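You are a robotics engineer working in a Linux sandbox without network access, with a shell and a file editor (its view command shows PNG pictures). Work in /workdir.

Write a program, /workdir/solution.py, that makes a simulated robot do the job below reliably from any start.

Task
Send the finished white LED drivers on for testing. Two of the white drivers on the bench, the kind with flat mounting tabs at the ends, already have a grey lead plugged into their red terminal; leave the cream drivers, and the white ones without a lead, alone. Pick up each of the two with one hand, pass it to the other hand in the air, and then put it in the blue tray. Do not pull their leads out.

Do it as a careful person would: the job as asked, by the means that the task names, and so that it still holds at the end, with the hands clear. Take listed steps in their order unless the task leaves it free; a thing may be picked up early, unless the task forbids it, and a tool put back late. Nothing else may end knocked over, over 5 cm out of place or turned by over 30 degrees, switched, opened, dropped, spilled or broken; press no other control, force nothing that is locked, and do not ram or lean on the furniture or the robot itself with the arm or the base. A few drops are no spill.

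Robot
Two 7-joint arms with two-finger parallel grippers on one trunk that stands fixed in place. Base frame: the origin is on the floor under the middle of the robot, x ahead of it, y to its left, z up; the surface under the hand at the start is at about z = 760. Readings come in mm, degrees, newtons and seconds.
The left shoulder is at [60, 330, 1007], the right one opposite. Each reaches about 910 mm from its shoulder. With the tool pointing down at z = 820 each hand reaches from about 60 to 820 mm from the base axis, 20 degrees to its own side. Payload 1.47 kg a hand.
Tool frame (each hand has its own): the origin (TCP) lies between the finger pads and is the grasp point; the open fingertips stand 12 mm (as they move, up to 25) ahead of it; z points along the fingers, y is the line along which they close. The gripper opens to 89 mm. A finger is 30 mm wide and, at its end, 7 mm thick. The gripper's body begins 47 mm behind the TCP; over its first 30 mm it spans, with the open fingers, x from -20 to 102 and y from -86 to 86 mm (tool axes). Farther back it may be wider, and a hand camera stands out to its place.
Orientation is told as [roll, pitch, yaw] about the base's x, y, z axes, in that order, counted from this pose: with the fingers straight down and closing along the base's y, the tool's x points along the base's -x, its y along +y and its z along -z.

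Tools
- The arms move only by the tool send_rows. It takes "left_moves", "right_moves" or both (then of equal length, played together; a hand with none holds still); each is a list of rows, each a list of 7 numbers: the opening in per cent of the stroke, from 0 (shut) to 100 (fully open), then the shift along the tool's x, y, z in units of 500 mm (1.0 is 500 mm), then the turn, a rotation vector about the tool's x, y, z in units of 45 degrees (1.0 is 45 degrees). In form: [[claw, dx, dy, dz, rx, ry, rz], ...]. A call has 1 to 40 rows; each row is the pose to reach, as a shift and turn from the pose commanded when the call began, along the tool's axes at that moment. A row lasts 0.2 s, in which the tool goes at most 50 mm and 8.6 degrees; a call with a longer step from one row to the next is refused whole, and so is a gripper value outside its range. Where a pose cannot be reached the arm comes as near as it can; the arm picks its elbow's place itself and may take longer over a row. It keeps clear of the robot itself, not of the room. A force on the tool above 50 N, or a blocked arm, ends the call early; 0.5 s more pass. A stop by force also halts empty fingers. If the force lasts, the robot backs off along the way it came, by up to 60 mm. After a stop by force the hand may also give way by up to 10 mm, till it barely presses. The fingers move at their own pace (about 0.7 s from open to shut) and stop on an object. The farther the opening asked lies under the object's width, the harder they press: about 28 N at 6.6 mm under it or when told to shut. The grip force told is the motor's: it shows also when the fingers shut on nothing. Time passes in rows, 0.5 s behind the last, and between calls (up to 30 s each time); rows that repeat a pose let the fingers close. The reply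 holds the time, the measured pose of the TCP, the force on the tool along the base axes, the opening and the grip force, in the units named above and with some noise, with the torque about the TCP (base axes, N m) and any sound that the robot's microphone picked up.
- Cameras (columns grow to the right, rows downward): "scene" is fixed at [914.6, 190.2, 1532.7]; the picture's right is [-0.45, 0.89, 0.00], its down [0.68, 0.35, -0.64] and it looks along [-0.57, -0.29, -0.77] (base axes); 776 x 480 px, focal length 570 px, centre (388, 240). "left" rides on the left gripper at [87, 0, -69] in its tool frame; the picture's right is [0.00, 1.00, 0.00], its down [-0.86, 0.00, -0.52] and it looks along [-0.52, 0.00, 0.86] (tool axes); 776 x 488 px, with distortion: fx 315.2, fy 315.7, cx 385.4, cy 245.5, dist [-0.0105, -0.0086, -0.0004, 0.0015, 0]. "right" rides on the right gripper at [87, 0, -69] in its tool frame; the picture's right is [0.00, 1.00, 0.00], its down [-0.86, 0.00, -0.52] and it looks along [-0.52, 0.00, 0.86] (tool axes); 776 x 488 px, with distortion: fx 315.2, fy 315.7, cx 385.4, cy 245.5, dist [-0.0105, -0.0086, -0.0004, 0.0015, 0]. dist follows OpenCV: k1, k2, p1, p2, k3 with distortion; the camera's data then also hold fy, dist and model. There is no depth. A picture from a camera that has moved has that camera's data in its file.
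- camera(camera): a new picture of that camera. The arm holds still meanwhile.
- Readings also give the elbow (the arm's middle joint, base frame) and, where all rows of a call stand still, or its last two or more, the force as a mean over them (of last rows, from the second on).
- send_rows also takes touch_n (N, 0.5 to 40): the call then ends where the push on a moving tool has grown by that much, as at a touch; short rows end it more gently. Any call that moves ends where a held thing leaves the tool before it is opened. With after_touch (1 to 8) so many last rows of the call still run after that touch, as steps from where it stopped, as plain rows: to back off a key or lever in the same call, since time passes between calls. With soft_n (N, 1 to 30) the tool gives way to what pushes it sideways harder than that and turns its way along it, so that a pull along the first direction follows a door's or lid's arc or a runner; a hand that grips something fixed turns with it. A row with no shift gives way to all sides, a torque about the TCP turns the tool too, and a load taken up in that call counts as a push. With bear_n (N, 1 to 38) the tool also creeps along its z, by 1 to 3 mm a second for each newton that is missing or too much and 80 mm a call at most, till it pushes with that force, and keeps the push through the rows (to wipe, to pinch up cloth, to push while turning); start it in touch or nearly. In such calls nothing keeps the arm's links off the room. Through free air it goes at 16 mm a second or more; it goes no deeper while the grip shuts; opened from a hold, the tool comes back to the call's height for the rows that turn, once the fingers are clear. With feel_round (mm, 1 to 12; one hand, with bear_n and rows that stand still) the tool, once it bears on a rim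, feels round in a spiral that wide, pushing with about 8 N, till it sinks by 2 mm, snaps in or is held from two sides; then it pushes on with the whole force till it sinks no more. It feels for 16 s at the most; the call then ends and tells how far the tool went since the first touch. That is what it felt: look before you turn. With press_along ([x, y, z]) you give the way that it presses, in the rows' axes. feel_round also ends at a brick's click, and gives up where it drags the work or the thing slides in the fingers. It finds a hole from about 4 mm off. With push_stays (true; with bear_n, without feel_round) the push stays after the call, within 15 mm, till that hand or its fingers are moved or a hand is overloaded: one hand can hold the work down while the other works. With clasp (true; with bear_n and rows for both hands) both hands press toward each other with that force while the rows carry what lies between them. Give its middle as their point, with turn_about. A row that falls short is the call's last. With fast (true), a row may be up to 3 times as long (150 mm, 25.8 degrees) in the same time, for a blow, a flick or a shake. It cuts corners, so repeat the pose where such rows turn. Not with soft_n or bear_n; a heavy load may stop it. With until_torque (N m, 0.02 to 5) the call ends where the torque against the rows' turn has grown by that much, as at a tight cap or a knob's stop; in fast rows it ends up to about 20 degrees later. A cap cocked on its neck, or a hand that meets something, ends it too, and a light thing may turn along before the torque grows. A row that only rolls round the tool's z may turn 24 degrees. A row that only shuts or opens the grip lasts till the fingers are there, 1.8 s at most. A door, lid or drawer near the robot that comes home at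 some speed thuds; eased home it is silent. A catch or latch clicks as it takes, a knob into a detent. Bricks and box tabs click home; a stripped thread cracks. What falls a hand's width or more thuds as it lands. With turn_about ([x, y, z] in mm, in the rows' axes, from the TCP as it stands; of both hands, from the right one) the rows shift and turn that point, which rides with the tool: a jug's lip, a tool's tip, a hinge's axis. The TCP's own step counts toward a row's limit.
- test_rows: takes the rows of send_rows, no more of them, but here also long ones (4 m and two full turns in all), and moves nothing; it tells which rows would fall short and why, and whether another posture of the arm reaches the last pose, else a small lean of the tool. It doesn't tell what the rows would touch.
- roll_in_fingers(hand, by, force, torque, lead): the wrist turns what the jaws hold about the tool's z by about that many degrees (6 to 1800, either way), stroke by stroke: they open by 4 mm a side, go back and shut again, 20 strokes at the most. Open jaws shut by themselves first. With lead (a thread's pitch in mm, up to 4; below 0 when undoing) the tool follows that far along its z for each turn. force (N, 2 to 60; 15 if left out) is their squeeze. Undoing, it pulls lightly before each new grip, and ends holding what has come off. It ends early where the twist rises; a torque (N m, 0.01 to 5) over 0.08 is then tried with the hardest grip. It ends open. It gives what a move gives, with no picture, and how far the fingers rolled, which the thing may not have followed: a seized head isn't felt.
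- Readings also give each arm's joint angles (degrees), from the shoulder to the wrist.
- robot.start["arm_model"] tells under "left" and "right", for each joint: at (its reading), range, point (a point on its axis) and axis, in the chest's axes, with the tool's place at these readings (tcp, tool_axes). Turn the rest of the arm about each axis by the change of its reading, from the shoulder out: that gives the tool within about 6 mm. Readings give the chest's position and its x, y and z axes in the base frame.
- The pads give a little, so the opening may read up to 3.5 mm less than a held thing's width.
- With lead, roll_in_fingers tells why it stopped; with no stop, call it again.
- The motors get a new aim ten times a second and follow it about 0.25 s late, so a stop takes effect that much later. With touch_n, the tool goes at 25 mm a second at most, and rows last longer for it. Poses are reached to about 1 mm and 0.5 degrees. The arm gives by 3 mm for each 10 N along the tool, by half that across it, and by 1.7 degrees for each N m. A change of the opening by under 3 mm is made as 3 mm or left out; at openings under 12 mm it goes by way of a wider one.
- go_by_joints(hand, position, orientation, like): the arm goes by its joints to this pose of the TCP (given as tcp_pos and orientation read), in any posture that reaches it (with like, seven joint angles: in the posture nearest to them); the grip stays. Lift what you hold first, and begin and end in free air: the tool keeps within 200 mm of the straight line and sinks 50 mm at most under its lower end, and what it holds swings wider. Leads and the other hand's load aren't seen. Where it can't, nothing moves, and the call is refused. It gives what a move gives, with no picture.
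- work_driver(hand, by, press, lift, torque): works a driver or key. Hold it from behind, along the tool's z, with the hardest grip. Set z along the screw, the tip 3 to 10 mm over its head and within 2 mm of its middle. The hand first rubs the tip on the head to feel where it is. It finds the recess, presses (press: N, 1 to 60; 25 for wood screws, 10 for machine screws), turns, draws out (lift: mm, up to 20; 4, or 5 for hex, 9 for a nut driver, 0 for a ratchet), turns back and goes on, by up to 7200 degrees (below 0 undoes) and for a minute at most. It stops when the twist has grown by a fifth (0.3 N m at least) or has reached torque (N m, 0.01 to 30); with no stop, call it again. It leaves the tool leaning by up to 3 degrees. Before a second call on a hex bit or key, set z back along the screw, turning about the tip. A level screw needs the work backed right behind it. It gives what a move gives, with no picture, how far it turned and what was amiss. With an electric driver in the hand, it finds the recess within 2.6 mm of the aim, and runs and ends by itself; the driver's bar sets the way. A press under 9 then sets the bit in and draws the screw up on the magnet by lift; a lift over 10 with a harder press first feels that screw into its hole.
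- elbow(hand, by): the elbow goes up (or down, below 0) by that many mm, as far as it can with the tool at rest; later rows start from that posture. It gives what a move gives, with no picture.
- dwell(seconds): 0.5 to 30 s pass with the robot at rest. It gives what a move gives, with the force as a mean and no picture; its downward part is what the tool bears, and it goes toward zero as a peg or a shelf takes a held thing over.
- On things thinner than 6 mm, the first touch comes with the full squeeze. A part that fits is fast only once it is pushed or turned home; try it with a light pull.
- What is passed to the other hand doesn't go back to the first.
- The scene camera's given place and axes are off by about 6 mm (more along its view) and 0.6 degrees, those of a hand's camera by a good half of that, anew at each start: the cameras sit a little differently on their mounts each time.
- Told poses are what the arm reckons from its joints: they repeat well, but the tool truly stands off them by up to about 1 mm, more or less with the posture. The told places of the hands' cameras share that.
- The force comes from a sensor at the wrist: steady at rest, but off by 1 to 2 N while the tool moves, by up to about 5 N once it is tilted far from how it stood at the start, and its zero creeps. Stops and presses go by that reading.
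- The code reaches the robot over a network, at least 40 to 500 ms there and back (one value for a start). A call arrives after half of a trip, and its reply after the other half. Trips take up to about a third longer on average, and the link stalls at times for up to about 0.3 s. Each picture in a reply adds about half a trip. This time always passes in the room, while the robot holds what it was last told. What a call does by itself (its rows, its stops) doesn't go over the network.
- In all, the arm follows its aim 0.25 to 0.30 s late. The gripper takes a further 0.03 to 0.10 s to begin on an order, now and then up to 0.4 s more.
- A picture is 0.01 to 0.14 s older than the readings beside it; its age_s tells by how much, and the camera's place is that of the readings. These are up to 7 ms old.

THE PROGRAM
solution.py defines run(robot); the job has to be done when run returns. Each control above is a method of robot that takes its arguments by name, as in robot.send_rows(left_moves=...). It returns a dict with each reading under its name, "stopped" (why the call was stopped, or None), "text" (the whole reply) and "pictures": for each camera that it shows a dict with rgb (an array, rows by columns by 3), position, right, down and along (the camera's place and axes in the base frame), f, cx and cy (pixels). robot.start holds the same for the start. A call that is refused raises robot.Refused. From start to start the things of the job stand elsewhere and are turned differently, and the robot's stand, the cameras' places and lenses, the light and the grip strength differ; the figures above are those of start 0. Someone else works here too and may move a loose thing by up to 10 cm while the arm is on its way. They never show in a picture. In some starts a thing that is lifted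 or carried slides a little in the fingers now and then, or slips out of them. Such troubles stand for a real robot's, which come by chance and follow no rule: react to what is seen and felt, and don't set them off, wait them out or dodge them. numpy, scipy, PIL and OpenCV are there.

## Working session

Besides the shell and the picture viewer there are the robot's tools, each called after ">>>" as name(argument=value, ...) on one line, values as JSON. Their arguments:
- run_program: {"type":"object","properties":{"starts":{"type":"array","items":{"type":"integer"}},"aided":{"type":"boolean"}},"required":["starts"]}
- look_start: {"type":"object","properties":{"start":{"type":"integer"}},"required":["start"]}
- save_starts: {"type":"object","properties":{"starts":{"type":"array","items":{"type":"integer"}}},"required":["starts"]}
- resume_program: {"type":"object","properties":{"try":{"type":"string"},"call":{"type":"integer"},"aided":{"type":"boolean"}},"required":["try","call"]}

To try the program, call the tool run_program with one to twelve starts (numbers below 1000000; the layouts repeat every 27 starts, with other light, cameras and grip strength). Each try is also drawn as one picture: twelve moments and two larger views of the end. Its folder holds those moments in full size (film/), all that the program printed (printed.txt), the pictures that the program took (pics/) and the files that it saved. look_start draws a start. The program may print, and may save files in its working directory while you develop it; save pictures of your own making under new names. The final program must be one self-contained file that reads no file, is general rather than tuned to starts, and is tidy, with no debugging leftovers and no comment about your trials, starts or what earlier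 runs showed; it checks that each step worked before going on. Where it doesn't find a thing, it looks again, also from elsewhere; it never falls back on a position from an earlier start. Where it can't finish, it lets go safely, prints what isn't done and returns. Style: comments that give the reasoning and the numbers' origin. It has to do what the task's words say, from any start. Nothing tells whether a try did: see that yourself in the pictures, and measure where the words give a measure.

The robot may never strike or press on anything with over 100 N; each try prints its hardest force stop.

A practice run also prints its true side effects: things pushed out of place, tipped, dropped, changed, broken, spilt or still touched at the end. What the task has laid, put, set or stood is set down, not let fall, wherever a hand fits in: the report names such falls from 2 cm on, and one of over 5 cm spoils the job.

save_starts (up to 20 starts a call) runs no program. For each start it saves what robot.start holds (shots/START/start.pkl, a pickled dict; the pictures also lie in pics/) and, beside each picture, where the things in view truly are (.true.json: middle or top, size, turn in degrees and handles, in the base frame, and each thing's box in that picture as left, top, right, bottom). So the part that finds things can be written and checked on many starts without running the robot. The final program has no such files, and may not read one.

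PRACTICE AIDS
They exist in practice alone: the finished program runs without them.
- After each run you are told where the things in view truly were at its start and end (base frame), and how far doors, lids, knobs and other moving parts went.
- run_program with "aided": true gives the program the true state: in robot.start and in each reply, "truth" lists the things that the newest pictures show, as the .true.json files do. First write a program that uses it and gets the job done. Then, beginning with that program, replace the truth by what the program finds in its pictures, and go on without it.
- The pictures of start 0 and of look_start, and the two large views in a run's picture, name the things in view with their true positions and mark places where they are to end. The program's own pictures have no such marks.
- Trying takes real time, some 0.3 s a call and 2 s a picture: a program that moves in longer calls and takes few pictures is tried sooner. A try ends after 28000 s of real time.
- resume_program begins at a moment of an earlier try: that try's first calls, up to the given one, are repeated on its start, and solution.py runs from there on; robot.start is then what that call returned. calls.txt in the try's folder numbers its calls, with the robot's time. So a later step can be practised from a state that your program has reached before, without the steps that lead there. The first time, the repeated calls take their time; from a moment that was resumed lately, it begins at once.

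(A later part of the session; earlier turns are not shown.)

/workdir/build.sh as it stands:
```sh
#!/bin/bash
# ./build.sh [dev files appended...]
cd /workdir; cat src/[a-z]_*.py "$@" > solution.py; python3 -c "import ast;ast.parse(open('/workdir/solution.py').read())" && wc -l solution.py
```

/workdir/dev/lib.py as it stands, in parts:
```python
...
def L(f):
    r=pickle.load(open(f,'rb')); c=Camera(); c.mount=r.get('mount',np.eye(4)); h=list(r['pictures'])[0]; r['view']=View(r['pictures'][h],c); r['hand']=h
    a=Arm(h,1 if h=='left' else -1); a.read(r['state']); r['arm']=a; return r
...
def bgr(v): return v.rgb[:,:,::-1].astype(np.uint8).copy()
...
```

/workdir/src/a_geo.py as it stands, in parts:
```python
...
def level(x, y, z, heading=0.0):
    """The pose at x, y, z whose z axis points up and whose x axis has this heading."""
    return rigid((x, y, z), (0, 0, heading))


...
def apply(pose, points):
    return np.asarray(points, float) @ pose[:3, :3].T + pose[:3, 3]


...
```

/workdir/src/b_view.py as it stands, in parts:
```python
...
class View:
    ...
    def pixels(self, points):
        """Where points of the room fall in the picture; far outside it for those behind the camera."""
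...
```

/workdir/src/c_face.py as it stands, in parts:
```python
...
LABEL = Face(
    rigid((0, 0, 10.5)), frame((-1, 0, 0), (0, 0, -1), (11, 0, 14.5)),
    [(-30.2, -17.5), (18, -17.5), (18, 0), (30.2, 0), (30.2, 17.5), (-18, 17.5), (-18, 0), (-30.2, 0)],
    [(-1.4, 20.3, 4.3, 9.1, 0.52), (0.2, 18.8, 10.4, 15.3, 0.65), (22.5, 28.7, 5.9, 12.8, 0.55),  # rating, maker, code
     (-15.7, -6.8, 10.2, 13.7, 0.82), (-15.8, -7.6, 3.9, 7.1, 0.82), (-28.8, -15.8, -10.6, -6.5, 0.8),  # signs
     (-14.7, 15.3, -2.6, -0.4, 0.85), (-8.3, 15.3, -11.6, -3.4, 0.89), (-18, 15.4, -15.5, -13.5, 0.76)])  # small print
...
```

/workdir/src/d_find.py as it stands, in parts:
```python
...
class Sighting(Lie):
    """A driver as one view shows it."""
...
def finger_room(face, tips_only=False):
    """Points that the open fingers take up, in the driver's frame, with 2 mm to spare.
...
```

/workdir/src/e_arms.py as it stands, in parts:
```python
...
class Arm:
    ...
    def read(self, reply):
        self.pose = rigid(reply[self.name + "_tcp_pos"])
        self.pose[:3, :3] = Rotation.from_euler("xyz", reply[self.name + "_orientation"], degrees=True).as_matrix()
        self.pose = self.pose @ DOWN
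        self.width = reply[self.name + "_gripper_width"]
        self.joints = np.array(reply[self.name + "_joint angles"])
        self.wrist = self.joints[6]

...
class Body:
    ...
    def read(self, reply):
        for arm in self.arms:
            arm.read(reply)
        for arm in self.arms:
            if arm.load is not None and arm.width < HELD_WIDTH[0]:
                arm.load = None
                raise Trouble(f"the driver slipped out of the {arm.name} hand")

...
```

```bash
cd /workdir; f(){ awk -v a=$2 -v b=$3 '/^#/{n=substr($1,2)+0} n>=a&&n<=b' runs/030_start$1/log.txt | sed -e 's/ J\[[^]]*\]//g' -e 's/ send//' -e 's/ose now lies.*/TOUCH/' -e 's/ng left the tool.*/LEFT/' | grep -v -E 'survey| tray' | cut -c1-150; }; f 4 17 36; echo; f 8 31 36; echo; grep -l 'after the stop' runs/0*/log.txt; grep -h 'after the stop' runs/02*/log.txt | cut -c1-120
cat dev/lib.py | head -30
```

```text
#17 t=39.4 pick>take l[498.8,135,832.7][0,0,133] w44.8 F[0,0,0] 
#18 pic 09_l pick>take
     seen LABEL [506.1, 127.1, 771.1] hd 133 tilt 3 m 0.87 lead 0.21 err [1.1, 0.1, 1.1]
#19 t=41.5 pick>take l[499.4,135.6,815][0,0,133] w44.8 F[0,-0,1] 
#20 t=43.5 pick>take l[499.3,135.3,791.3][0,-0,133] w44.8 F[-0,-0,2] TOUCH
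#21 t=44.8 pick>take l[498.4,135.1,832.8][0,-0,133] w44.8 F[0,0,0] 
#22 t=48.2 pick>hover l[499.3,135.6,895.3][0,0,133] w44.8 F[0,-0,-0] 
#23 pic 10_l pick>hover>look_again
     seen LABEL [506.1, 127.6, 772.3] hd 133 tilt 4 m 0.9 lead 0.21 err [1.1, 0.6, 2.3]
#24 t=52.2 pick>slide l[506.4,126.9,832.4][0,0,133] w13.6 F[0,0,0] 
#25 t=54.5 pick>slide l[506.7,128.3,806.2][0,0,133] w13.6 F[-0,0,1] TOUCH
#26 t=56.4 pick>slide l[492.9,132.9,806.2][-0,0,133] w13.6 F[1,-1,4] 
#27 t=57.5 pick>slide l[492,134,828.4][-0,-0,133] w13.6 F[0,-0,0] 
#28 t=58.6 pick>slide l[492.4,133.1,830.9][-0,0,133] w13.6 F[-0,-0,-0] 
#29 t=62.1 pick>hover l[484.2,141.2,895.6][-0,-0,133] w44.8 F[-0,0,0] 
#30 pic 11_l pick>hover>look_again
     seen LABEL [492.1, 133.3, 772.9] hd 133 tilt 5 m 0.91 lead 0.18 err [2.1, 0.3, 2.9]
#31 t=66.0 pick>take l[485.1,140.3,832][-0,-0,133] w44.8 F[0,-0,0] 
#32 pic 12_l pick>take
     seen LABEL [492.0, 132.6, 771.2] hd 133 tilt 4 m 0.87 lead 0.2 err [2.0, -0.4, 1.2]
#33 t=68.0 pick>take l[485.6,140.8,815.5][0,-0,133] w44.8 F[0,0,0] 
#34 t=70.2 pick>take l[484.8,140.8,784.8][-0,0,133] w44.8 F[0,-0,0] 
#35 t=71.2 pick>take>grip l[484.9,141,785.4][-0,0,133] w36.4 F[-0,0,2]  after the stop); the commanded pose is now the measured one
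#36 t=73.1 pick>rise l[484.4,141,950.5][-0,0,133] w35.6 F[-0,-0,-0] 

#31 t=70.1 pick>take l[490.2,92.5,832.5][0,-0,133] w44.8 F[-0,0,0] 
#32 pic 12_l pick>take
     seen LABEL [497.3, 84.0, 770.5] hd 133 tilt 3 m 0.86 lead 0.21 err [-1.7, -1.0, 0.5]
#33 t=72.5 pick>take l[490.3,92.1,815.1][0,-0,133] w44.8 F[0,0,0] 
#34 t=74.7 pick>take l[490.7,92.2,784.8][0,0,133] w44.8 F[0,0,0] 
#35 t=76.5 pick>take>grip l[490.2,92.2,785.8][-0,0,133] w35.7 F[0,0,2] 
#36 t=78.5 pick>rise l[490.3,91.9,950.2][-0,0,133] w35.7 F[0,0,-0] 

runs/016_start4/log.txt
runs/030_start4/log.txt
import sys,pickle,glob,time
for f in sorted(glob.glob('/workdir/src/[a-z]_*.py')): exec(open(f).read())
np.set_printoptions(suppress=True,linewidth=200)
def L(f):
    r=pickle.load(open(f,'rb')); c=Camera(); c.mount=r.get('mount',np.eye(4)); h=list(r['pictures'])[0]; r['view']=View(r['pictures'][h],c); r['hand']=h
    a=Arm(h,1 if h=='left' else -1); a.read(r['state']); r['arm']=a; return r
def truth(r): return [t for t in r['truth'] if t['name']=='wired flanged led driver']
def bgr(v): return v.rgb[:,:,::-1].astype(np.uint8).copy()
def sheet(ims,cols,out='/workdir/dev/t.jpg'):
    ims=list(ims)
    while len(ims)%cols: ims.append(ims[0]*0)
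    cv2.imwrite(out,np.vstack([np.hstack(ims[k:k+cols]) for k in range(0,len(ims),cols)]),[1,88])

def true_poses(r):
    out=[]
    for t in truth(r):
        c=np.array(t['centre'],float); P={}
        for n in ('terminal release button','output lead'):
            q=[np.array(u['centre'],float) for u in r['truth'] if u['name']==n and np.linalg.norm(np.array(u['centre'])-c)<45]
            if q: P[n]=min(q,key=lambda p:np.linalg.norm(p-c))-c
        R=None
        if len(P)==2:
            R=Rotation.align_vectors([P['terminal release button'],P['output lead']],[(27.3,-9,5),(30.3,-24.5,2)])[0].as_matrix()
        out.append((c,R))
    return out
```

```bash
cd /workdir; grep -B4 -A2 'after the stop' runs/016_start4/log.txt | sed -e 's/ J\[[^]]*\]//g' | cut -c1-170; grep -i -E 'force|50|stop' runs/016_start4/printed.txt runs/030_start4/printed.txt | head -5; echo grips: $(cat runs/0[12][0-9]_*/log.txt runs/030*/log.txt 2>/dev/null | grep -c 'pick>take>grip')
python3 - <<'EOF'
exec(open('/workdir/dev/lib.py').read())
r=L('/workdir/runs/030_start4/12_l.pkl'); v=r['view']
im=bgr(v); 
lie=Sighting(LABEL, level(492,132.6,781,133), v)
for p in v.pixels(apply(lie.pose, finger_room(LABEL,True)+(0,0,-9))): cv2.circle(im,tuple(int(x) for x in p),1,(0,255,0),-1)
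cv2.imwrite('/workdir/dev/t.jpg',cv2.resize(im[60:360,190:590],None,fx=2,fy=2))
EOF
```

```text
#106 t=178.3 send pick>grip l[540.9,357,785.8][0,-0,16] w35.6 F[0,-0,3] 
#107 t=180.2 send pick>rise l[541.5,357.9,950.2][0,-0,16] w35.6 F[0,-0,-0] 
#108 pic 32_l 
     load ([7.0, 0.8, 19.5], [0.0, -1.0, -0.0])
#109 t=182.7 send set_down l[600.9,243.6,869.8][-2,-2,54] w36.8 F[-0,-1,0]  after the stop); the commanded pose is now the measured one
#110 t=184.2 send grip l[599,247.7,866.2][-2,-2,55] w44.4 F[0,-0,0] 
#111 pic 33_l look_again
grips: 116
```

View /workdir/dev/t.jpg

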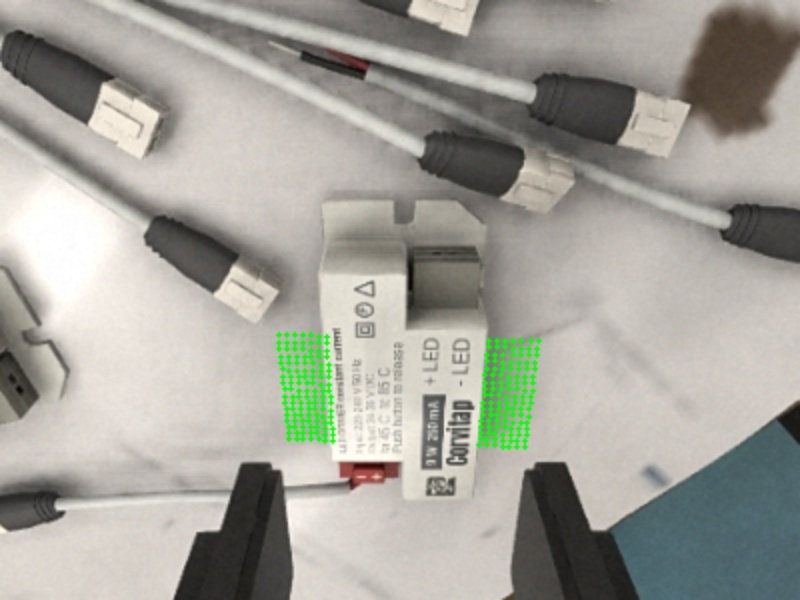

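```bash
cd /workdir; ./build.sh; diff dev/final_v1.py solution.py; awk 'length>120{print FNR": "length}' solution.py; cp solution.py dev/final_v2.py; md5sum solution.py
```

```text
1205 solution.py
561a562
> STRETCH = 115.0  # this much farther it gets to the bench with the tool leaning outward by 20 degrees
627,628c628,648
<     def reaches(self, point, spare=0):
<         return np.linalg.norm(self.from_shoulder(point)) < REACH - spare
---
>     def beyond(self, point):
>         """How far a point lies beyond the reach of the upright tool; below 0 is within."""
>         return np.linalg.norm(self.from_shoulder(point)) - REACH
> 
>     def reaches(self, point):
>         return self.beyond(point) < STRETCH
> 
>     def leaned(self, goal):
>         """The goal, leaned outward about the middle of a held driver as far as it takes to get there.
> 
>         From the arm's model: the wrist lies 247 mm behind the TCP and 76 mm nearer the shoulder, and
>         the straight arm holds it 649 mm from there, of which 14 are kept in hand.
>         """
>         shoulder, pivot = np.array([60, self.side * 330, 1007]), rigid(apply(goal, (0, 0, 14)))
>         axis = unit(np.cross(goal[:3, 3] - shoulder, (0, 0, 1)))
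>         for angle in range(31):
>             pose = pivot @ rigid(turn=angle * axis) @ inverse(pivot) @ goal
>             wrist = pose[:3, 3] - 247 * pose[:3, 2] - 76 * unit(np.cross(axis, pose[:3, 2]))
>             if np.linalg.norm(wrist - shoulder) < 635:
>                 break
>         return pose
711a732
>         goals = {arm: arm.leaned(goal) for arm, goal in goals.items()}
931,932c952,953
<                 self.rise(arm)
<                 self.move({arm: raised(goal, max(CARRY, goal[2, 3]))})
---
>                 self.rise(arm)  # past the upright reach stand the cartons, so that part of the way is felt
>                 self.move({arm: upright(*arm.toward(goal[:2, 3]), max(CARRY, goal[2, 3]), yaw_and_lean(goal)[0])})
973a995
>         costs += [0.01 * max(0, arm.beyond(seen.centre + s)) for s in shifts]  # an upright grip is surer
1093c1115
<                  if all(a.reaches(p, 15) for a in self.arms) and outside_tray(self.tray, p) > 40]
---
>                  if all(a.beyond(p) < -15 for a in self.arms) and outside_tray(self.tray, p) > 40]
7c218a1f3116c6d4bfdd57a348394113  solution.py
```

>>> run_program(starts=[110,111,112,113,114,115,116,117,118,119])

```text
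start 110: the program ran to its end; ended at 184 s after 89 calls; force stops 0; side effects: none; picture: runs/031_start110/film.png
truly, at the start (base frame, mm): wired flanged led driver middle [505.0, 127.0, 770.0], turned -137.0 degrees; tray wired top [506.0, -69.0, 763.0], turned -40.0 degrees; wired flanged led driver middle [582.0, 222.0, 770.0], turned 147.0 degrees; flanged led driver middle [605.0, 302.0, 833.0], turned 27.0 degrees; flanged led driver middle [634.0, 335.0, 874.0], turned 30.0 degrees; lead cable middle [522.0, 195.0, 772.0], turned to 1.6 degrees (shut 0.0, open 75.0); output lead middle [502.0, 166.0, 772.0], turned -137.0 degrees; flanged led driver middle [603.0, 305.0, 812.0], turned 28.0 degrees; terminal release button middle [493.0, 153.0, 775.0], slid to -0.0 (shut 0.0, open 2.0); flanged led driver middle [633.0, 337.0, 853.0], turned 30.0 degrees; lead plug middle [551.0, 238.0, 766.0], turned to 0.4 degrees (shut 0.0, open 75.0); flanged led driver middle [633.0, 336.0, 833.0], turned 30.0 degrees; flanged led driver middle [604.0, 303.0, 791.0], turned 28.0 degrees; terminal release button middle [604.0, 240.0, 775.0], slid to -0.0 (shut 0.0, open 2.0); lead plug middle [542.0, 144.0, 764.0], turned to -0.9 degrees (shut 0.0, open 75.0); flanged led driver middle [670.0, 350.0, 874.0], turned 30.0 degrees
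truly, at the end (base frame, mm): wired flanged led driver middle [468.0, -46.0, 774.0], turned 139.0 degrees; tray wired top [506.0, -69.0, 763.0], turned -40.0 degrees; wired flanged led driver middle [549.0, -88.0, 774.0], turned -41.0 degrees; terminal screwdriver middle [469.0, 489.0, 768.0], turned 60.0 degrees; flanged led driver middle [634.0, 335.0, 874.0], turned 30.0 degrees; flanged led driver middle [605.0, 302.0, 833.0], turned 27.0 degrees; terminal release button middle [564.0, 458.0, 779.0], slid to -0.0 (shut 0.0, open 2.0); flanged led driver middle [633.0, 337.0, 853.0], turned 30.0 degrees; led driver middle [566.0, 433.0, 770.0], turned -157.0 degrees; flanged led driver middle [603.0, 305.0, 812.0], turned 28.0 degrees; flanged led driver middle [633.0, 336.0, 833.0], turned 30.0 degrees; flanged led driver middle [670.0, 350.0, 874.0], turned 30.0 degrees; flanged led driver middle [632.0, 338.0, 812.0], turned 31.0 degrees; flanged led driver middle [604.0, 303.0, 791.0], turned 28.0 degrees; flanged led driver middle [668.0, 353.0, 853.0], turned 29.0 degrees; flanged led driver middle [666.0, 356.0, 833.0], turned 29.0 degrees
truly, parts that move: lead cable turns from 0 (shut) to 75 (open) degrees: 1.6 at the start, 1.2 to 3.2 on the way, 3.2 at the end; terminal release button slides from 0 (shut) to 2 (open) mm: -0 at the start, -0 to -0 on the way, -0 at the end; lead plug turns from 0 (shut) to 75 (open) degrees: 0.4 at the start, 0.4 to 0.4 on the way, 0.4 at the end; lead plug turns from 0 (shut) to 75 (open) degrees: -0.9 at the start, -0.9 to 0.1 on the way, 0.1 at the end; lead plug turns from 0 (shut) to 75 (open) degrees: -0.9 at the start, -0.9 to -0.9 on the way, -0.9 at the end; lead plug turns from 0 (shut) to 75 (open) degrees: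 -1.4 at the start, -1.4 to -1.4 on the way, -1.4 at the end; lead cable turns from 0 (shut) to 75 (open) degrees: 1.6 at the start, 1.6 to 1.6 on the way, 1.6 at the end; lead cable turns from 0 (shut) to 75 (open) degrees: -1.2 at the start, -1.2 to -1.2 on the way, -1.2 at the end
Both drivers lie in the tray.

start 111: the program ran to its end; ended at 233 s after 113 calls; force stops 0; side effects: none; picture: runs/031_start111/film.png
truly, at the start (base frame, mm): wired flanged led driver middle [455.0, 127.0, 770.0], turned -137.0 degrees; tray wired top [497.0, -221.0, 763.0], turned -112.0 degrees; wired flanged led driver middle [532.0, 222.0, 770.0], turned 147.0 degrees; TO TEST tray middle [497.0, -221.0, 780.0], turned -112.0 degrees; terminal release button middle [443.0, 153.0, 775.0], slid to -0.0 (shut 0.0, open 2.0); output lead middle [452.0, 166.0, 772.0], turned -137.0 degrees; lead plug middle [462.0, 86.0, 769.0], turned to -1.4 degrees (shut 0.0, open 75.0); lead cable middle [472.0, 195.0, 772.0], turned to 1.6 degrees (shut 0.0, open 75.0); lead plug middle [492.0, 144.0, 764.0], turned to -0.9 degrees (shut 0.0, open 75.0); lead cable middle [511.0, 105.0, 767.0], turned to -1.2 degrees (shut 0.0, open 75.0); lead plug middle [453.0, 64.0, 766.0], turned to -0.2 degrees (shut 0.0, open 75.0); lead cable middle [448.0, 74.0, 762.0], turned to -0.6 degrees (shut 0.0, open 75.0); lead cable middle [499.0, 90.0, 765.0], turned to -0.2 degrees (shut 0.0, open 75.0); output lead middle [486.0, 88.0, 762.0], turned -68.0 degrees; lead plug middle [482.0, 55.0, 768.0], turned to -0.5 degrees (shut 0.0, open 75.0); lead cable middle [523.0, 88.0, 768.0], turned to -1.0 degrees (shut 0.0, open 75.0)
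truly, at the end (base frame, mm): wired flanged led driver middle [505.0, -177.0, 774.0], turned 68.0 degrees; tray wired top [497.0, -221.0, 763.0], turned -112.0 degrees; wired flanged led driver middle [492.0, -267.0, 774.0], turned -112.0 degrees; flanged led driver middle [584.0, 335.0, 874.0], turned 30.0 degrees; flanged led driver middle [555.0, 302.0, 833.0], turned 27.0 degrees; flanged led driver middle [620.0, 350.0, 874.0], turned 30.0 degrees; lead plug middle [419.0, -262.0, 772.0], turned to -1.6 degrees (shut 0.0, open 75.0); terminal release button middle [521.0, -269.0, 770.0], slid to -0.0 (shut 0.0, open 2.0); lead cable middle [449.0, -218.0, 771.0], turned to -3.1 degrees (shut 0.0, open 75.0); output lead middle [530.0, -256.0, 775.0], turned -112.0 degrees; TO TEST tray middle [497.0, -221.0, 780.0], turned -112.0 degrees; output lead middle [468.0, -189.0, 773.0], turned 68.0 degrees; lead cable middle [543.0, -225.0, 774.0], turned to -3.4 degrees (shut 0.0, open 75.0); terminal screwdriver middle [660.0, -332.0, 768.0], turned -78.0 degrees; lead plug middle [565.0, -177.0, 773.0], turned to -1.3 degrees (shut 0.0, open 75.0); lead plug middle [492.0, 144.0, 764.0], turned to 0.1 degrees (shut 0.0, open 75.0)
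truly, parts that move: terminal release button slides from 0 (shut) to 2 (open) mm: -0 at the start, -0 to -0 on the way, -0 at the end; lead plug turns from 0 (shut) to 75 (open) degrees: -1.4 at the start, -1.4 to -1.4 on the way, -1.4 at the end; lead cable turns from 0 (shut) to 75 (open) degrees: 1.6 at the start, 1.6 to 1.6 on the way, 1.6 at the end; lead plug turns from 0 (shut) to 75 (open) degrees: -0.9 at the start, -0.9 to 0.1 on the way, 0.1 at the end; lead cable turns from 0 (shut) to 75 (open) degrees: -1.2 at the start, -1.2 to -1.2 on the way, -1.2 at the end; lead plug turns from 0 (shut) to 75 (open) degrees: -0.2 at the start, -0.3 to -0.2 on the way, -0.3 at the end; lead cable turns from 0 (shut) to 75 (open) degrees: -0.6 at the start, -0.6 to -0.6 on the way, -0.6 at the end; lead cable turns from 0 (shut) to 75 (open) degrees: -0.2 at the start, -0.3 to -0.2 on the way, -0.3 at the end
Setback: the driver slipped out of the left hand.
Both drivers lie in the tray.

start 112: the program ran to its end; ended at 193 s after 91 calls; force stops 0; side effects: none; picture: runs/031_start112/film.png
truly, at the start (base frame, mm): wired flanged led driver middle [505.0, 127.0, 770.0], turned -137.0 degrees; tray wired top [514.0, -341.0, 763.0], turned -99.0 degrees; wired flanged led driver middle [582.0, 222.0, 770.0], turned 147.0 degrees; lead plug middle [451.0, 51.0, 764.0], turned to -0.7 degrees (shut 0.0, open 75.0); terminal release button middle [493.0, 153.0, 775.0], slid to -0.0 (shut 0.0, open 2.0); TO TEST tray middle [514.0, -341.0, 780.0], turned -99.0 degrees; lead plug middle [503.0, 64.0, 766.0], turned to -0.2 degrees (shut 0.0, open 75.0); lead plug middle [512.0, 86.0, 769.0], turned to -1.4 degrees (shut 0.0, open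 75.0); lead cable middle [498.0, 74.0, 762.0], turned to -0.6 degrees (shut 0.0, open 75.0); output lead middle [502.0, 166.0, 772.0], turned -137.0 degrees; lead plug middle [532.0, 55.0, 768.0], turned to -0.5 degrees (shut 0.0, open 75.0); output lead middle [536.0, 88.0, 762.0], turned -68.0 degrees; lead cable middle [549.0, 90.0, 765.0], turned to -0.2 degrees (shut 0.0, open 75.0); lead cable middle [522.0, 195.0, 772.0], turned to 1.6 degrees (shut 0.0, open 75.0); lead plug middle [549.0, 76.0, 764.0], turned to 0.0 degrees (shut 0.0, open 75.0); lead plug middle [542.0, 144.0, 764.0], turned to -0.9 degrees (shut 0.0, open 75.0)
truly, at the end (base frame, mm): wired flanged led driver middle [516.0, -297.0, 774.0], turned 81.0 degrees; tray wired top [514.0, -341.0, 763.0], turned -99.0 degrees; wired flanged led driver middle [522.0, -388.0, 774.0], turned -98.0 degrees; lead plug middle [452.0, -399.0, 771.0], turned to -1.6 degrees (shut 0.0, open 75.0); lead cable middle [471.0, -349.0, 771.0], turned to -3.7 degrees (shut 0.0, open 75.0); terminal screwdriver middle [469.0, 489.0, 768.0], turned 60.0 degrees; output lead middle [483.0, -317.0, 773.0], turned 81.0 degrees; TO TEST tray middle [514.0, -341.0, 780.0], turned -99.0 degrees; flanged led driver middle [634.0, 335.0, 874.0], turned 30.0 degrees; terminal release button middle [550.0, -384.0, 770.0], slid to -0.0 (shut 0.0, open 2.0); output lead middle [555.0, -369.0, 775.0], turned -98.0 degrees; flanged led driver middle [605.0, 302.0, 833.0], turned 27.0 degrees; flanged led driver middle [633.0, 337.0, 853.0], turned 30.0 degrees; lead cable middle [561.0, -336.0, 774.0], turned to -3.6 degrees (shut 0.0, open 75.0); led driver middle [566.0, 433.0, 770.0], turned -157.0 degrees; flanged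 led driver middle [603.0, 305.0, 812.0], turned 28.0 degrees
truly, parts that move: lead plug turns from 0 (shut) to 75 (open) degrees: -0.7 at the start, -0.7 to -0.6 on the way, -0.6 at the end; terminal release button slides from 0 (shut) to 2 (open) mm: -0 at the start, -0 to -0 on the way, -0 at the end; lead plug turns from 0 (shut) to 75 (open) degrees: -0.2 at the start, -0.2 to -0.2 on the way, -0.2 at the end; lead plug turns from 0 (shut) to 75 (open) degrees: -1.4 at the start, -1.4 to -1.4 on the way, -1.4 at the end; lead cable turns from 0 (shut) to 75 (open) degrees: -0.6 at the start, -0.6 to -0.6 on the way, -0.6 at the end; lead plug turns from 0 (shut) to 75 (open) degrees: -0.5 at the start, -0.5 to -0.5 on the way, -0.5 at the end; lead cable turns from 0 (shut) to 75 (open) degrees: -0.2 at the start, -0.2 to -0.2 on the way, -0.2 at the end; lead cable turns from 0 (shut) to 75 (open) degrees: 1.6 at the start, 1.6 to 1.6 on the way, 1.6 at the end
Both drivers lie in the tray.

start 113: the program ran to its end; ended at 170 s after 91 calls; force stops 0; side effects: none; picture: runs/031_start113/film.png
truly, at the start (base frame, mm): wired flanged led driver middle [505.0, 127.0, 770.0], turned -137.0 degrees; tray wired top [475.0, -333.0, 763.0], turned 69.0 degrees; wired flanged led driver middle [582.0, 222.0, 770.0], turned 147.0 degrees; TO TEST tray middle [475.0, -333.0, 780.0], turned 69.0 degrees; terminal release button middle [493.0, 153.0, 775.0], slid to -0.0 (shut 0.0, open 2.0); lead plug middle [512.0, 86.0, 769.0], turned to -1.4 degrees (shut 0.0, open 75.0); lead plug middle [503.0, 64.0, 766.0], turned to -0.2 degrees (shut 0.0, open 75.0); output lead middle [502.0, 166.0, 772.0], turned -137.0 degrees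; lead cable middle [498.0, 74.0, 762.0], turned to -0.6 degrees (shut 0.0, open 75.0); lead plug middle [532.0, 55.0, 768.0], turned to -0.5 degrees (shut 0.0, open 75.0); lead plug middle [451.0, 51.0, 764.0], turned to -0.7 degrees (shut 0.0, open 75.0); output lead middle [536.0, 88.0, 762.0], turned -68.0 degrees; lead cable middle [549.0, 90.0, 765.0], turned to -0.2 degrees (shut 0.0, open 75.0); lead cable middle [561.0, 105.0, 767.0], turned to -1.2 degrees (shut 0.0, open 75.0); lead plug middle [549.0, 76.0, 764.0], turned to 0.0 degrees (shut 0.0, open 75.0); lead plug middle [542.0, 144.0, 764.0], turned to -0.9 degrees (shut 0.0, open 75.0)
truly, at the end (base frame, mm): wired flanged led driver middle [485.0, -288.0, 774.0], turned 70.0 degrees; tray wired top [475.0, -333.0, 763.0], turned 70.0 degrees; wired flanged led driver middle [473.0, -380.0, 774.0], turned -111.0 degrees; lead plug middle [401.0, -375.0, 771.0], turned to -1.5 degrees (shut 0.0, open 75.0); lead cable middle [429.0, -331.0, 771.0], turned to -3.7 degrees (shut 0.0, open 75.0); terminal screwdriver middle [469.0, 489.0, 768.0], turned 60.0 degrees; TO TEST tray middle [475.0, -333.0, 780.0], turned 70.0 degrees; terminal release button middle [501.0, -381.0, 770.0], slid to -0.0 (shut 0.0, open 2.0); output lead middle [448.0, -301.0, 773.0], turned 70.0 degrees; output lead middle [510.0, -368.0, 775.0], turned -111.0 degrees; lead cable middle [522.0, -337.0, 774.0], turned to -3.6 degrees (shut 0.0, open 75.0); flanged led driver middle [634.0, 335.0, 874.0], turned 30.0 degrees; flanged led driver middle [633.0, 337.0, 853.0], turned 30.0 degrees; flanged led driver middle [605.0, 302.0, 833.0], turned 27.0 degrees; led driver middle [566.0, 433.0, 770.0], turned -157.0 degrees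; lead plug middle [543.0, -288.0, 773.0], turned to -1.5 degrees (shut 0.0, open 75.0)
truly, parts that move: terminal release button slides from 0 (shut) to 2 (open) mm: -0 at the start, -0 to -0 on the way, -0 at the end; lead plug turns from 0 (shut) to 75 (open) degrees: -1.4 at the start, -1.4 to -1.4 on the way, -1.4 at the end; lead plug turns from 0 (shut) to 75 (open) degrees: -0.2 at the start, -0.2 to -0.2 on the way, -0.2 at the end; lead cable turns from 0 (shut) to 75 (open) degrees: -0.6 at the start, -0.6 to -0.6 on the way, -0.6 at the end; lead plug turns from 0 (shut) to 75 (open) degrees: -0.5 at the start, -0.5 to -0.5 on the way, -0.5 at the end; lead plug turns from 0 (shut) to 75 (open) degrees: -0.7 at the start, -0.7 to -0.6 on the way, -0.6 at the end; lead cable turns from 0 (shut) to 75 (open) degrees: -0.2 at the start, -0.2 to -0.2 on the way, -0.2 at the end; lead cable turns from 0 (shut) to 75 (open) degrees: -1.2 at the start, -1.2 to -1.2 on the way, -1.2 at the end
Both drivers lie in the tray.

start 114: the program ran to its end; ended at 202 s after 91 calls; force stops 0; side effects: none; picture: runs/031_start114/film.png
truly, at the start (base frame, mm): wired flanged led driver middle [505.0, 77.0, 770.0], turned -137.0 degrees; tray wired top [496.0, -252.0, 763.0], turned 96.0 degrees; wired flanged led driver middle [582.0, 172.0, 770.0], turned 147.0 degrees; TO TEST tray middle [496.0, -252.0, 780.0], turned 96.0 degrees; terminal release button middle [493.0, 103.0, 775.0], slid to -0.0 (shut 0.0, open 2.0); output lead middle [502.0, 116.0, 772.0], turned -137.0 degrees; lead cable middle [522.0, 145.0, 772.0], turned to 1.6 degrees (shut 0.0, open 75.0); flanged led driver middle [605.0, 252.0, 833.0], turned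 27.0 degrees; flanged led driver middle [634.0, 285.0, 874.0], turned 30.0 degrees; lead plug middle [542.0, 94.0, 764.0], turned to -0.9 degrees (shut 0.0, open 75.0); lead plug middle [551.0, 188.0, 766.0], turned to 0.4 degrees (shut 0.0, open 75.0); flanged led driver middle [603.0, 255.0, 812.0], turned 28.0 degrees; flanged led driver middle [633.0, 287.0, 853.0], turned 30.0 degrees; lead plug middle [512.0, 36.0, 769.0], turned to -1.4 degrees (shut 0.0, open 75.0); lead cable middle [498.0, 24.0, 762.0], turned to -0.6 degrees (shut 0.0, open 75.0); lead plug middle [503.0, 14.0, 766.0], turned to -0.2 degrees (shut 0.0, open 75.0)
truly, at the end (base frame, mm): wired flanged led driver middle [486.0, -207.0, 774.0], turned 96.0 degrees; tray wired top [496.0, -252.0, 763.0], turned 96.0 degrees; wired flanged led driver middle [515.0, -296.0, 774.0], turned -84.0 degrees; terminal screwdriver middle [469.0, 439.0, 768.0], turned 60.0 degrees; lead plug middle [449.0, -322.0, 771.0], turned to -1.6 degrees (shut 0.0, open 75.0); lead cable middle [455.0, -270.0, 771.0], turned to -3.6 degrees (shut 0.0, open 75.0); led driver middle [566.0, 383.0, 770.0], turned -157.0 degrees; output lead middle [459.0, -235.0, 773.0], turned 96.0 degrees; flanged led driver middle [634.0, 285.0, 874.0], turned 30.0 degrees; TO TEST tray middle [496.0, -252.0, 780.0], turned 96.0 degrees; terminal release button middle [540.0, -284.0, 770.0], slid to -0.0 (shut 0.0, open 2.0); flanged led driver middle [633.0, 287.0, 853.0], turned 30.0 degrees; output lead middle [542.0, -268.0, 775.0], turned -84.0 degrees; lead plug middle [456.0, 585.0, 769.0], turned to 0.6 degrees (shut 0.0, open 75.0); flanged led driver middle [605.0, 252.0, 833.0], turned 27.0 degrees; flanged led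 driver middle [633.0, 286.0, 833.0], turned 30.0 degrees
truly, parts that move: terminal release button slides from 0 (shut) to 2 (open) mm: -0 at the start, -0 to -0 on the way, -0 at the end; lead cable turns from 0 (shut) to 75 (open) degrees: 1.6 at the start, 1.5 to 1.6 on the way, 1.5 at the end; lead plug turns from 0 (shut) to 75 (open) degrees: -0.9 at the start, -0.9 to 0.1 on the way, 0.1 at the end; lead plug turns from 0 (shut) to 75 (open) degrees: 0.4 at the start, 0.4 to 0.4 on the way, 0.4 at the end; lead plug turns from 0 (shut) to 75 (open) degrees: -1.4 at the start, -1.4 to -1.4 on the way, -1.4 at the end; lead cable turns from 0 (shut) to 75 (open) degrees: -0.6 at the start, -0.6 to -0.6 on the way, -0.6 at the end; lead plug turns from 0 (shut) to 75 (open) degrees: -0.2 at the start, -0.2 to -0.2 on the way, -0.2 at the end; lead cable turns from 0 (shut) to 75 (open) degrees: 1.6 at the start, -3.6 to 3.1 on the way, -3.6 at the end
Both drivers lie in the tray.

start 115: the program ran to its end; ended at 164 s after 89 calls; force stops 0; side effects: none; picture: runs/031_start115/film.png
truly, at the start (base frame, mm): wired flanged led driver middle [555.0, 127.0, 770.0], turned -137.0 degrees; tray wired top [583.0, -298.0, 763.0], turned 116.0 degrees; wired flanged led driver middle [632.0, 222.0, 770.0], turned 147.0 degrees; TO TEST tray middle [583.0, -298.0, 780.0], turned 116.0 degrees; terminal release button middle [543.0, 153.0, 775.0], slid to -0.0 (shut 0.0, open 2.0); lead plug middle [501.0, 51.0, 764.0], turned to -0.7 degrees (shut 0.0, open 75.0); output lead middle [552.0, 166.0, 772.0], turned -137.0 degrees; lead plug middle [562.0, 86.0, 769.0], turned to -1.4 degrees (shut 0.0, open 75.0); lead cable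 middle [548.0, 74.0, 762.0], turned to -0.6 degrees (shut 0.0, open 75.0); lead plug middle [553.0, 64.0, 766.0], turned to -0.2 degrees (shut 0.0, open 75.0); lead cable middle [572.0, 195.0, 772.0], turned to 1.6 degrees (shut 0.0, open 75.0); output lead middle [586.0, 88.0, 762.0], turned -68.0 degrees; lead plug middle [582.0, 55.0, 768.0], turned to -0.5 degrees (shut 0.0, open 75.0); lead plug middle [592.0, 144.0, 764.0], turned to -0.9 degrees (shut 0.0, open 75.0); lead cable middle [599.0, 90.0, 765.0], turned to -0.2 degrees (shut 0.0, open 75.0); lead plug middle [599.0, 76.0, 764.0], turned to 0.0 degrees (shut 0.0, open 75.0)
truly, at the end (base frame, mm): wired flanged led driver middle [558.0, -261.0, 774.0], turned 115.0 degrees; tray wired top [583.0, -298.0, 763.0], turned 116.0 degrees; wired flanged led driver middle [614.0, -333.0, 774.0], turned -64.0 degrees; terminal screwdriver middle [519.0, 489.0, 768.0], turned 60.0 degrees; lead plug middle [561.0, -382.0, 771.0], turned to -1.4 degrees (shut 0.0, open 75.0); lead cable middle [550.0, -330.0, 771.0], turned to -3.6 degrees (shut 0.0, open 75.0); output lead middle [542.0, -297.0, 773.0], turned 115.0 degrees; TO TEST tray middle [583.0, -298.0, 780.0], turned 116.0 degrees; flanged led driver middle [684.0, 335.0, 874.0], turned 30.0 degrees; led driver middle [616.0, 433.0, 770.0], turned -157.0 degrees; flanged led driver middle [655.0, 302.0, 833.0], turned 27.0 degrees; flanged led driver middle [683.0, 337.0, 853.0], turned 30.0 degrees; flanged led driver middle [653.0, 305.0, 812.0], turned 28.0 degrees; flanged led driver middle [683.0, 336.0, 833.0], turned 30.0 degrees; terminal release button middle [634.0, -313.0, 770.0], slid to -0.0 (shut 0.0, open 2.0); output lead middle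 [630.0, -298.0, 775.0], turned -64.0 degrees
truly, parts that move: terminal release button slides from 0 (shut) to 2 (open) mm: -0 at the start, -0 to -0 on the way, -0 at the end; lead plug turns from 0 (shut) to 75 (open) degrees: -0.7 at the start, -0.7 to -0.6 on the way, -0.6 at the end; lead plug turns from 0 (shut) to 75 (open) degrees: -1.4 at the start, -1.4 to -1.4 on the way, -1.4 at the end; lead cable turns from 0 (shut) to 75 (open) degrees: -0.6 at the start, -0.6 to -0.6 on the way, -0.6 at the end; lead plug turns from 0 (shut) to 75 (open) degrees: -0.2 at the start, -0.2 to -0.2 on the way, -0.2 at the end; lead cable turns from 0 (shut) to 75 (open) degrees: 1.6 at the start, 1.5 to 1.6 on the way, 1.5 at the end; lead plug turns from 0 (shut) to 75 (open) degrees: -0.5 at the start, -0.5 to -0.5 on the way, -0.5 at the end; lead plug turns from 0 (shut) to 75 (open) degrees: -0.9 at the start, -0.9 to 0.1 on the way, 0.1 at the end
Both drivers lie in the tray.

start 116: the program ran to its end; ended at 174 s after 91 calls; force stops 0; side effects: none; picture: runs/031_start116/film.png
truly, at the start (base frame, mm): wired flanged led driver middle [505.0, 77.0, 770.0], turned -137.0 degrees; tray wired top [526.0, -348.0, 763.0], turned -84.0 degrees; wired flanged led driver middle [582.0, 172.0, 770.0], turned 147.0 degrees; TO TEST tray middle [526.0, -348.0, 780.0], turned -84.0 degrees; terminal release button middle [493.0, 103.0, 775.0], slid to -0.0 (shut 0.0, open 2.0); output lead middle [502.0, 116.0, 772.0], turned -137.0 degrees; lead cable middle [522.0, 145.0, 772.0], turned to 1.6 degrees (shut 0.0, open 75.0); lead plug middle [451.0, 1.0, 764.0], turned to -0.7 degrees (shut 0.0, open 75.0); lead plug middle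 [512.0, 36.0, 769.0], turned to -1.4 degrees (shut 0.0, open 75.0); lead cable middle [498.0, 24.0, 762.0], turned to -0.6 degrees (shut 0.0, open 75.0); lead plug middle [503.0, 14.0, 766.0], turned to -0.2 degrees (shut 0.0, open 75.0); lead plug middle [542.0, 94.0, 764.0], turned to -0.9 degrees (shut 0.0, open 75.0); output lead middle [536.0, 38.0, 762.0], turned -68.0 degrees; flanged led driver middle [605.0, 252.0, 833.0], turned 27.0 degrees; lead plug middle [532.0, 5.0, 768.0], turned to -0.5 degrees (shut 0.0, open 75.0); lead plug middle [551.0, 188.0, 766.0], turned to 0.4 degrees (shut 0.0, open 75.0)
truly, at the end (base frame, mm): wired flanged led driver middle [515.0, -305.0, 774.0], turned 96.0 degrees; tray wired top [526.0, -348.0, 763.0], turned -84.0 degrees; wired flanged led driver middle [545.0, -391.0, 774.0], turned -84.0 degrees; terminal screwdriver middle [469.0, 439.0, 768.0], turned 60.0 degrees; lead plug middle [479.0, -421.0, 771.0], turned to -1.6 degrees (shut 0.0, open 75.0); lead cable middle [484.0, -368.0, 771.0], turned to -3.8 degrees (shut 0.0, open 75.0); output lead middle [488.0, -333.0, 773.0], turned 96.0 degrees; TO TEST tray middle [526.0, -348.0, 780.0], turned -84.0 degrees; led driver middle [566.0, 383.0, 770.0], turned -157.0 degrees; terminal release button middle [571.0, -379.0, 770.0], slid to -0.0 (shut 0.0, open 2.0); output lead middle [572.0, -363.0, 775.0], turned -84.0 degrees; flanged led driver middle [634.0, 285.0, 874.0], turned 30.0 degrees; lead cable middle [569.0, -330.0, 774.0], turned to -3.5 degrees (shut 0.0, open 75.0); flanged led driver middle [633.0, 287.0, 853.0], turned 30.0 degrees; flanged led driver middle [605.0, 252.0, 833.0], turned 27.0 degrees; lead plug middle [566.0, -277.0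, 773.0], turned to -1.4 degrees (shut 0.0, open 75.0)
truly, parts that move: terminal release button slides from 0 (shut) to 2 (open) mm: -0 at the start, -0 to -0 on the way, -0 at the end; lead cable turns from 0 (shut) to 75 (open) degrees: 1.6 at the start, 1.5 to 1.6 on the way, 1.5 at the end; lead plug turns from 0 (shut) to 75 (open) degrees: -0.7 at the start, -0.7 to -0.6 on the way, -0.6 at the end; lead plug turns from 0 (shut) to 75 (open) degrees: -1.4 at the start, -1.4 to -1.4 on the way, -1.4 at the end; lead cable turns from 0 (shut) to 75 (open) degrees: -0.6 at the start, -0.6 to -0.6 on the way, -0.6 at the end; lead plug turns from 0 (shut) to 75 (open) degrees: -0.2 at the start, -0.2 to -0.2 on the way, -0.2 at the end; lead plug turns from 0 (shut) to 75 (open) degrees: -0.9 at the start, -0.9 to 0.1 on the way, 0.1 at the end; lead plug turns from 0 (shut) to 75 (open) degrees: -0.5 at the start, -0.5 to -0.5 on the way, -0.5 at the end
Both drivers lie in the tray.

start 117: the program ran to its end; ended at 165 s after 89 calls; force stops 0; side effects: none; picture: runs/031_start117/film.png
truly, at the start (base frame, mm): wired flanged led driver middle [555.0, 127.0, 770.0], turned -137.0 degrees; tray wired top [550.0, -135.0, 763.0], turned 173.0 degrees; wired flanged led driver middle [632.0, 222.0, 770.0], turned 147.0 degrees; terminal release button middle [543.0, 153.0, 775.0], slid to -0.0 (shut 0.0, open 2.0); output lead middle [552.0, 166.0, 772.0], turned -137.0 degrees; TO TEST tray middle [550.0, -135.0, 780.0], turned 173.0 degrees; lead cable middle [572.0, 195.0, 772.0], turned to 1.6 degrees (shut 0.0, open 75.0); lead plug middle [501.0, 51.0, 764.0], turned to -0.7 degrees (shut 0.0, open 75.0); lead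 plug middle [562.0, 86.0, 769.0], turned to -1.4 degrees (shut 0.0, open 75.0); lead cable middle [548.0, 74.0, 762.0], turned to -0.6 degrees (shut 0.0, open 75.0); lead plug middle [553.0, 64.0, 766.0], turned to -0.2 degrees (shut 0.0, open 75.0); lead plug middle [592.0, 144.0, 764.0], turned to -0.9 degrees (shut 0.0, open 75.0); output lead middle [586.0, 88.0, 762.0], turned -68.0 degrees; lead plug middle [601.0, 238.0, 766.0], turned to 0.4 degrees (shut 0.0, open 75.0); lead plug middle [582.0, 55.0, 768.0], turned to -0.5 degrees (shut 0.0, open 75.0); flanged led driver middle [655.0, 302.0, 833.0], turned 27.0 degrees
truly, at the end (base frame, mm): wired flanged led driver middle [506.0, -133.0, 774.0], turned 173.0 degrees; tray wired top [550.0, -135.0, 763.0], turned 173.0 degrees; wired flanged led driver middle [596.0, -127.0, 774.0], turned -7.0 degrees; flanged led driver middle [684.0, 335.0, 874.0], turned 30.0 degrees; flanged led driver middle [655.0, 302.0, 833.0], turned 27.0 degrees; flanged led driver middle [653.0, 305.0, 812.0], turned 28.0 degrees; flanged led driver middle [720.0, 350.0, 874.0], turned 30.0 degrees; output lead middle [527.0, -165.0, 773.0], turned 173.0 degrees; lead cable middle [559.0, -177.0, 771.0], turned to -3.8 degrees (shut 0.0, open 75.0); lead plug middle [609.0, -195.0, 771.0], turned to -1.6 degrees (shut 0.0, open 75.0); TO TEST tray middle [550.0, -135.0, 780.0], turned 173.0 degrees; lead plug middle [592.0, 144.0, 764.0], turned to 0.1 degrees (shut 0.0, open 75.0); lead plug middle [489.0, -82.0, 773.0], turned to -1.2 degrees (shut 0.0, open 75.0); lead cable middle [542.0, -90.0, 774.0], turned to -3.2 degrees (shut 0.0, open 75.0); lead plug middle [559.0, 95.0, 766.0], turned to -1.0 degrees (shut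 0.0, open 75.0); output lead middle [575.0, -94.0, 775.0], turned -7.0 degrees
truly, parts that move: terminal release button slides from 0 (shut) to 2 (open) mm: -0 at the start, -0 to -0 on the way, -0 at the end; lead cable turns from 0 (shut) to 75 (open) degrees: 1.6 at the start, 1.5 to 1.6 on the way, 1.5 at the end; lead plug turns from 0 (shut) to 75 (open) degrees: -0.7 at the start, -0.7 to -0.6 on the way, -0.6 at the end; lead plug turns from 0 (shut) to 75 (open) degrees: -1.4 at the start, -1.4 to -1.4 on the way, -1.4 at the end; lead cable turns from 0 (shut) to 75 (open) degrees: -0.6 at the start, -0.6 to -0.6 on the way, -0.6 at the end; lead plug turns from 0 (shut) to 75 (open) degrees: -0.2 at the start, -0.2 to -0.2 on the way, -0.2 at the end; lead plug turns from 0 (shut) to 75 (open) degrees: -0.9 at the start, -0.9 to -0.9 on the way, -0.9 at the end; lead plug turns from 0 (shut) to 75 (open) degrees: 0.4 at the start, 0.4 to 0.4 on the way, 0.4 at the end
Both drivers lie in the tray.

start 118: the program ran to its end; ended at 246 s after 107 calls; force stops 0; side effects: none; picture: runs/031_start118/film.png
truly, at the start (base frame, mm): wired flanged led driver middle [455.0, 127.0, 770.0], turned -137.0 degrees; tray wired top [426.0, -195.0, 763.0], turned -96.0 degrees; wired flanged led driver middle [532.0, 222.0, 770.0], turned 147.0 degrees; terminal release button middle [443.0, 153.0, 775.0], slid to -0.0 (shut 0.0, open 2.0); output lead middle [452.0, 166.0, 772.0], turned -137.0 degrees; lead cable middle [472.0, 195.0, 772.0], turned to 1.6 degrees (shut 0.0, open 75.0); lead plug middle [462.0, 86.0, 769.0], turned to -1.4 degrees (shut 0.0, open 75.0); lead plug middle [492.0, 144.0, 764.0], turned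 to -0.9 degrees (shut 0.0, open 75.0); lead cable middle [511.0, 105.0, 767.0], turned to -1.2 degrees (shut 0.0, open 75.0); lead cable middle [448.0, 74.0, 762.0], turned to -0.6 degrees (shut 0.0, open 75.0); lead plug middle [453.0, 64.0, 766.0], turned to -0.2 degrees (shut 0.0, open 75.0); lead cable middle [499.0, 90.0, 765.0], turned to -0.2 degrees (shut 0.0, open 75.0); output lead middle [486.0, 88.0, 762.0], turned -68.0 degrees; flanged led driver middle [555.0, 302.0, 833.0], turned 27.0 degrees; lead plug middle [482.0, 55.0, 768.0], turned to -0.5 degrees (shut 0.0, open 75.0); lead cable middle [523.0, 88.0, 768.0], turned to -1.0 degrees (shut 0.0, open 75.0)
truly, at the end (base frame, mm): wired flanged led driver middle [423.0, -149.0, 774.0], turned 84.0 degrees; tray wired top [426.0, -195.0, 763.0], turned -96.0 degrees; wired flanged led driver middle [441.0, -240.0, 774.0], turned -96.0 degrees; flanged led driver middle [584.0, 335.0, 874.0], turned 30.0 degrees; flanged led driver middle [549.0, 316.0, 833.0], turned 34.0 degrees; terminal screwdriver middle [419.0, 489.0, 768.0], turned 60.0 degrees; flanged led driver middle [583.0, 337.0, 853.0], turned 30.0 degrees; flanged led driver middle [583.0, 336.0, 833.0], turned 30.0 degrees; flanged led driver middle [620.0, 350.0, 874.0], turned 30.0 degrees; flanged led driver middle [554.0, 308.0, 812.0], turned 34.0 degrees; led driver middle [516.0, 433.0, 770.0], turned -157.0 degrees; flanged led driver middle [618.0, 353.0, 853.0], turned 29.0 degrees; flanged led driver middle [582.0, 338.0, 812.0], turned 31.0 degrees; lead plug middle [363.0, -254.0, 771.0], turned to -1.6 degrees (shut 0.0, open 75.0); flanged led driver middle [616.0, 356.0, 833.0], turned 29.0 degrees; flanged led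 driver middle [557.0, 303.0, 791.0], turned 33.0 degrees
truly, parts that move: terminal release button slides from 0 (shut) to 2 (open) mm: -0 at the start, -0 to -0 on the way, -0 at the end; lead cable turns from 0 (shut) to 75 (open) degrees: 1.6 at the start, 1.6 to 1.6 on the way, 1.6 at the end; lead plug turns from 0 (shut) to 75 (open) degrees: -1.4 at the start, -1.4 to -1.4 on the way, -1.4 at the end; lead plug turns from 0 (shut) to 75 (open) degrees: -0.9 at the start, -0.9 to 0.1 on the way, 0.1 at the end; lead cable turns from 0 (shut) to 75 (open) degrees: -1.2 at the start, -1.2 to -1.2 on the way, -1.2 at the end; lead cable turns from 0 (shut) to 75 (open) degrees: -0.6 at the start, -0.7 to -0.6 on the way, -0.7 at the end; lead plug turns from 0 (shut) to 75 (open) degrees: -0.2 at the start, -0.2 to -0.2 on the way, -0.2 at the end; lead cable turns from 0 (shut) to 75 (open) degrees: -0.2 at the start, -0.3 to -0.2 on the way, -0.3 at the end
Setback: the driver slipped out of the left hand.
Both drivers lie in the tray.

start 119: the program ran to its end; ended at 168 s after 90 calls; force stops 0; side effects: none; picture: runs/031_start119/film.png
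truly, at the start (base frame, mm): wired flanged led driver middle [455.0, 177.0, 770.0], turned -137.0 degrees; tray wired top [456.0, -89.0, 763.0], turned 110.0 degrees; wired flanged led driver middle [532.0, 272.0, 770.0], turned 147.0 degrees; TO TEST tray middle [456.0, -89.0, 780.0], turned 110.0 degrees; lead plug middle [546.0, 40.0, 765.0], turned to -0.8 degrees (shut 0.0, open 75.0); lead plug middle [586.0, 45.0, 764.0], turned to -0.1 degrees (shut 0.0, open 75.0); flanged led driver middle [584.0, 385.0, 874.0], turned 30.0 degrees; lead plug middle [482.0, 105.0, 768.0], turned to -0.5 degrees (shut 0.0, open 75.0); flanged led driver middle [555.0, 352.0, 833.0], turned 27.0 degrees; lead plug middle [401.0, 101.0, 764.0], turned to -0.7 degrees (shut 0.0, open 75.0); terminal release button middle [443.0, 203.0, 775.0], slid to -0.0 (shut 0.0, open 2.0); terminal release button middle [681.0, -175.0, 779.0], slid to -0.0 (shut 0.0, open 2.0); output lead middle [452.0, 216.0, 772.0], turned -137.0 degrees; lead cable middle [592.0, 66.0, 768.0], turned to -0.8 degrees (shut 0.0, open 75.0); led driver middle [680.0, -150.0, 770.0], turned 20.0 degrees; lead plug middle [453.0, 114.0, 766.0], turned to -0.2 degrees (shut 0.0, open 75.0)
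truly, at the end (base frame, mm): wired flanged led driver middle [436.0, -49.0, 774.0], turned 110.0 degrees; tray wired top [456.0, -89.0, 763.0], turned 110.0 degrees; wired flanged led driver middle [485.0, -126.0, 774.0], turned -70.0 degrees; flanged led driver middle [584.0, 385.0, 874.0], turned 30.0 degrees; flanged led driver middle [555.0, 352.0, 833.0], turned 27.0 degrees; flanged led driver middle [583.0, 387.0, 853.0], turned 30.0 degrees; flanged led driver middle [553.0, 355.0, 812.0], turned 28.0 degrees; flanged led driver middle [583.0, 386.0, 833.0], turned 30.0 degrees; flanged led driver middle [620.0, 400.0, 874.0], turned 30.0 degrees; terminal screwdriver middle [419.0, 539.0, 768.0], turned 60.0 degrees; flanged led driver middle [582.0, 388.0, 812.0], turned 31.0 degrees; flanged led driver middle [618.0, 403.0, 853.0], turned 29.0 degrees; flanged led driver middle [554.0, 353.0, 791.0], turned 28.0 degrees; led driver middle [516.0, 483.0, 770.0], turned -157.0 degrees; terminal release button middle [514.0, 508.0, 779.0], slid to -0.0 (shut 0.0, open 2.0); flanged led driver middle [583.0, 386.0, 791.0], turned 30.0 degrees
truly, parts that move: lead plug turns from 0 (shut) to 75 (open) degrees: -0.8 at the start, -0.8 to -0.8 on the way, -0.8 at the end; lead plug turns from 0 (shut) to 75 (open) degrees: -0.1 at the start, -0.1 to -0.1 on the way, -0.1 at the end; lead plug turns from 0 (shut) to 75 (open) degrees: -0.5 at the start, -0.5 to -0.5 on the way, -0.5 at the end; lead plug turns from 0 (shut) to 75 (open) degrees: -0.7 at the start, -0.7 to -0.6 on the way, -0.6 at the end; terminal release button slides from 0 (shut) to 2 (open) mm: -0 at the start, -0 to -0 on the way, -0 at the end; lead cable turns from 0 (shut) to 75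 (open) degrees: -0.8 at the start, -3.6 to 3.3 on the way, -3.6 at the end; lead plug turns from 0 (shut) to 75 (open) degrees: -0.2 at the start, -0.2 to -0.2 on the way, -0.2 at the end; lead plug turns from 0 (shut) to 75 (open) degrees: -0.9 at the start, -0.9 to -0.9 on the way, -0.9 at the end
Both drivers lie in the tray.
```

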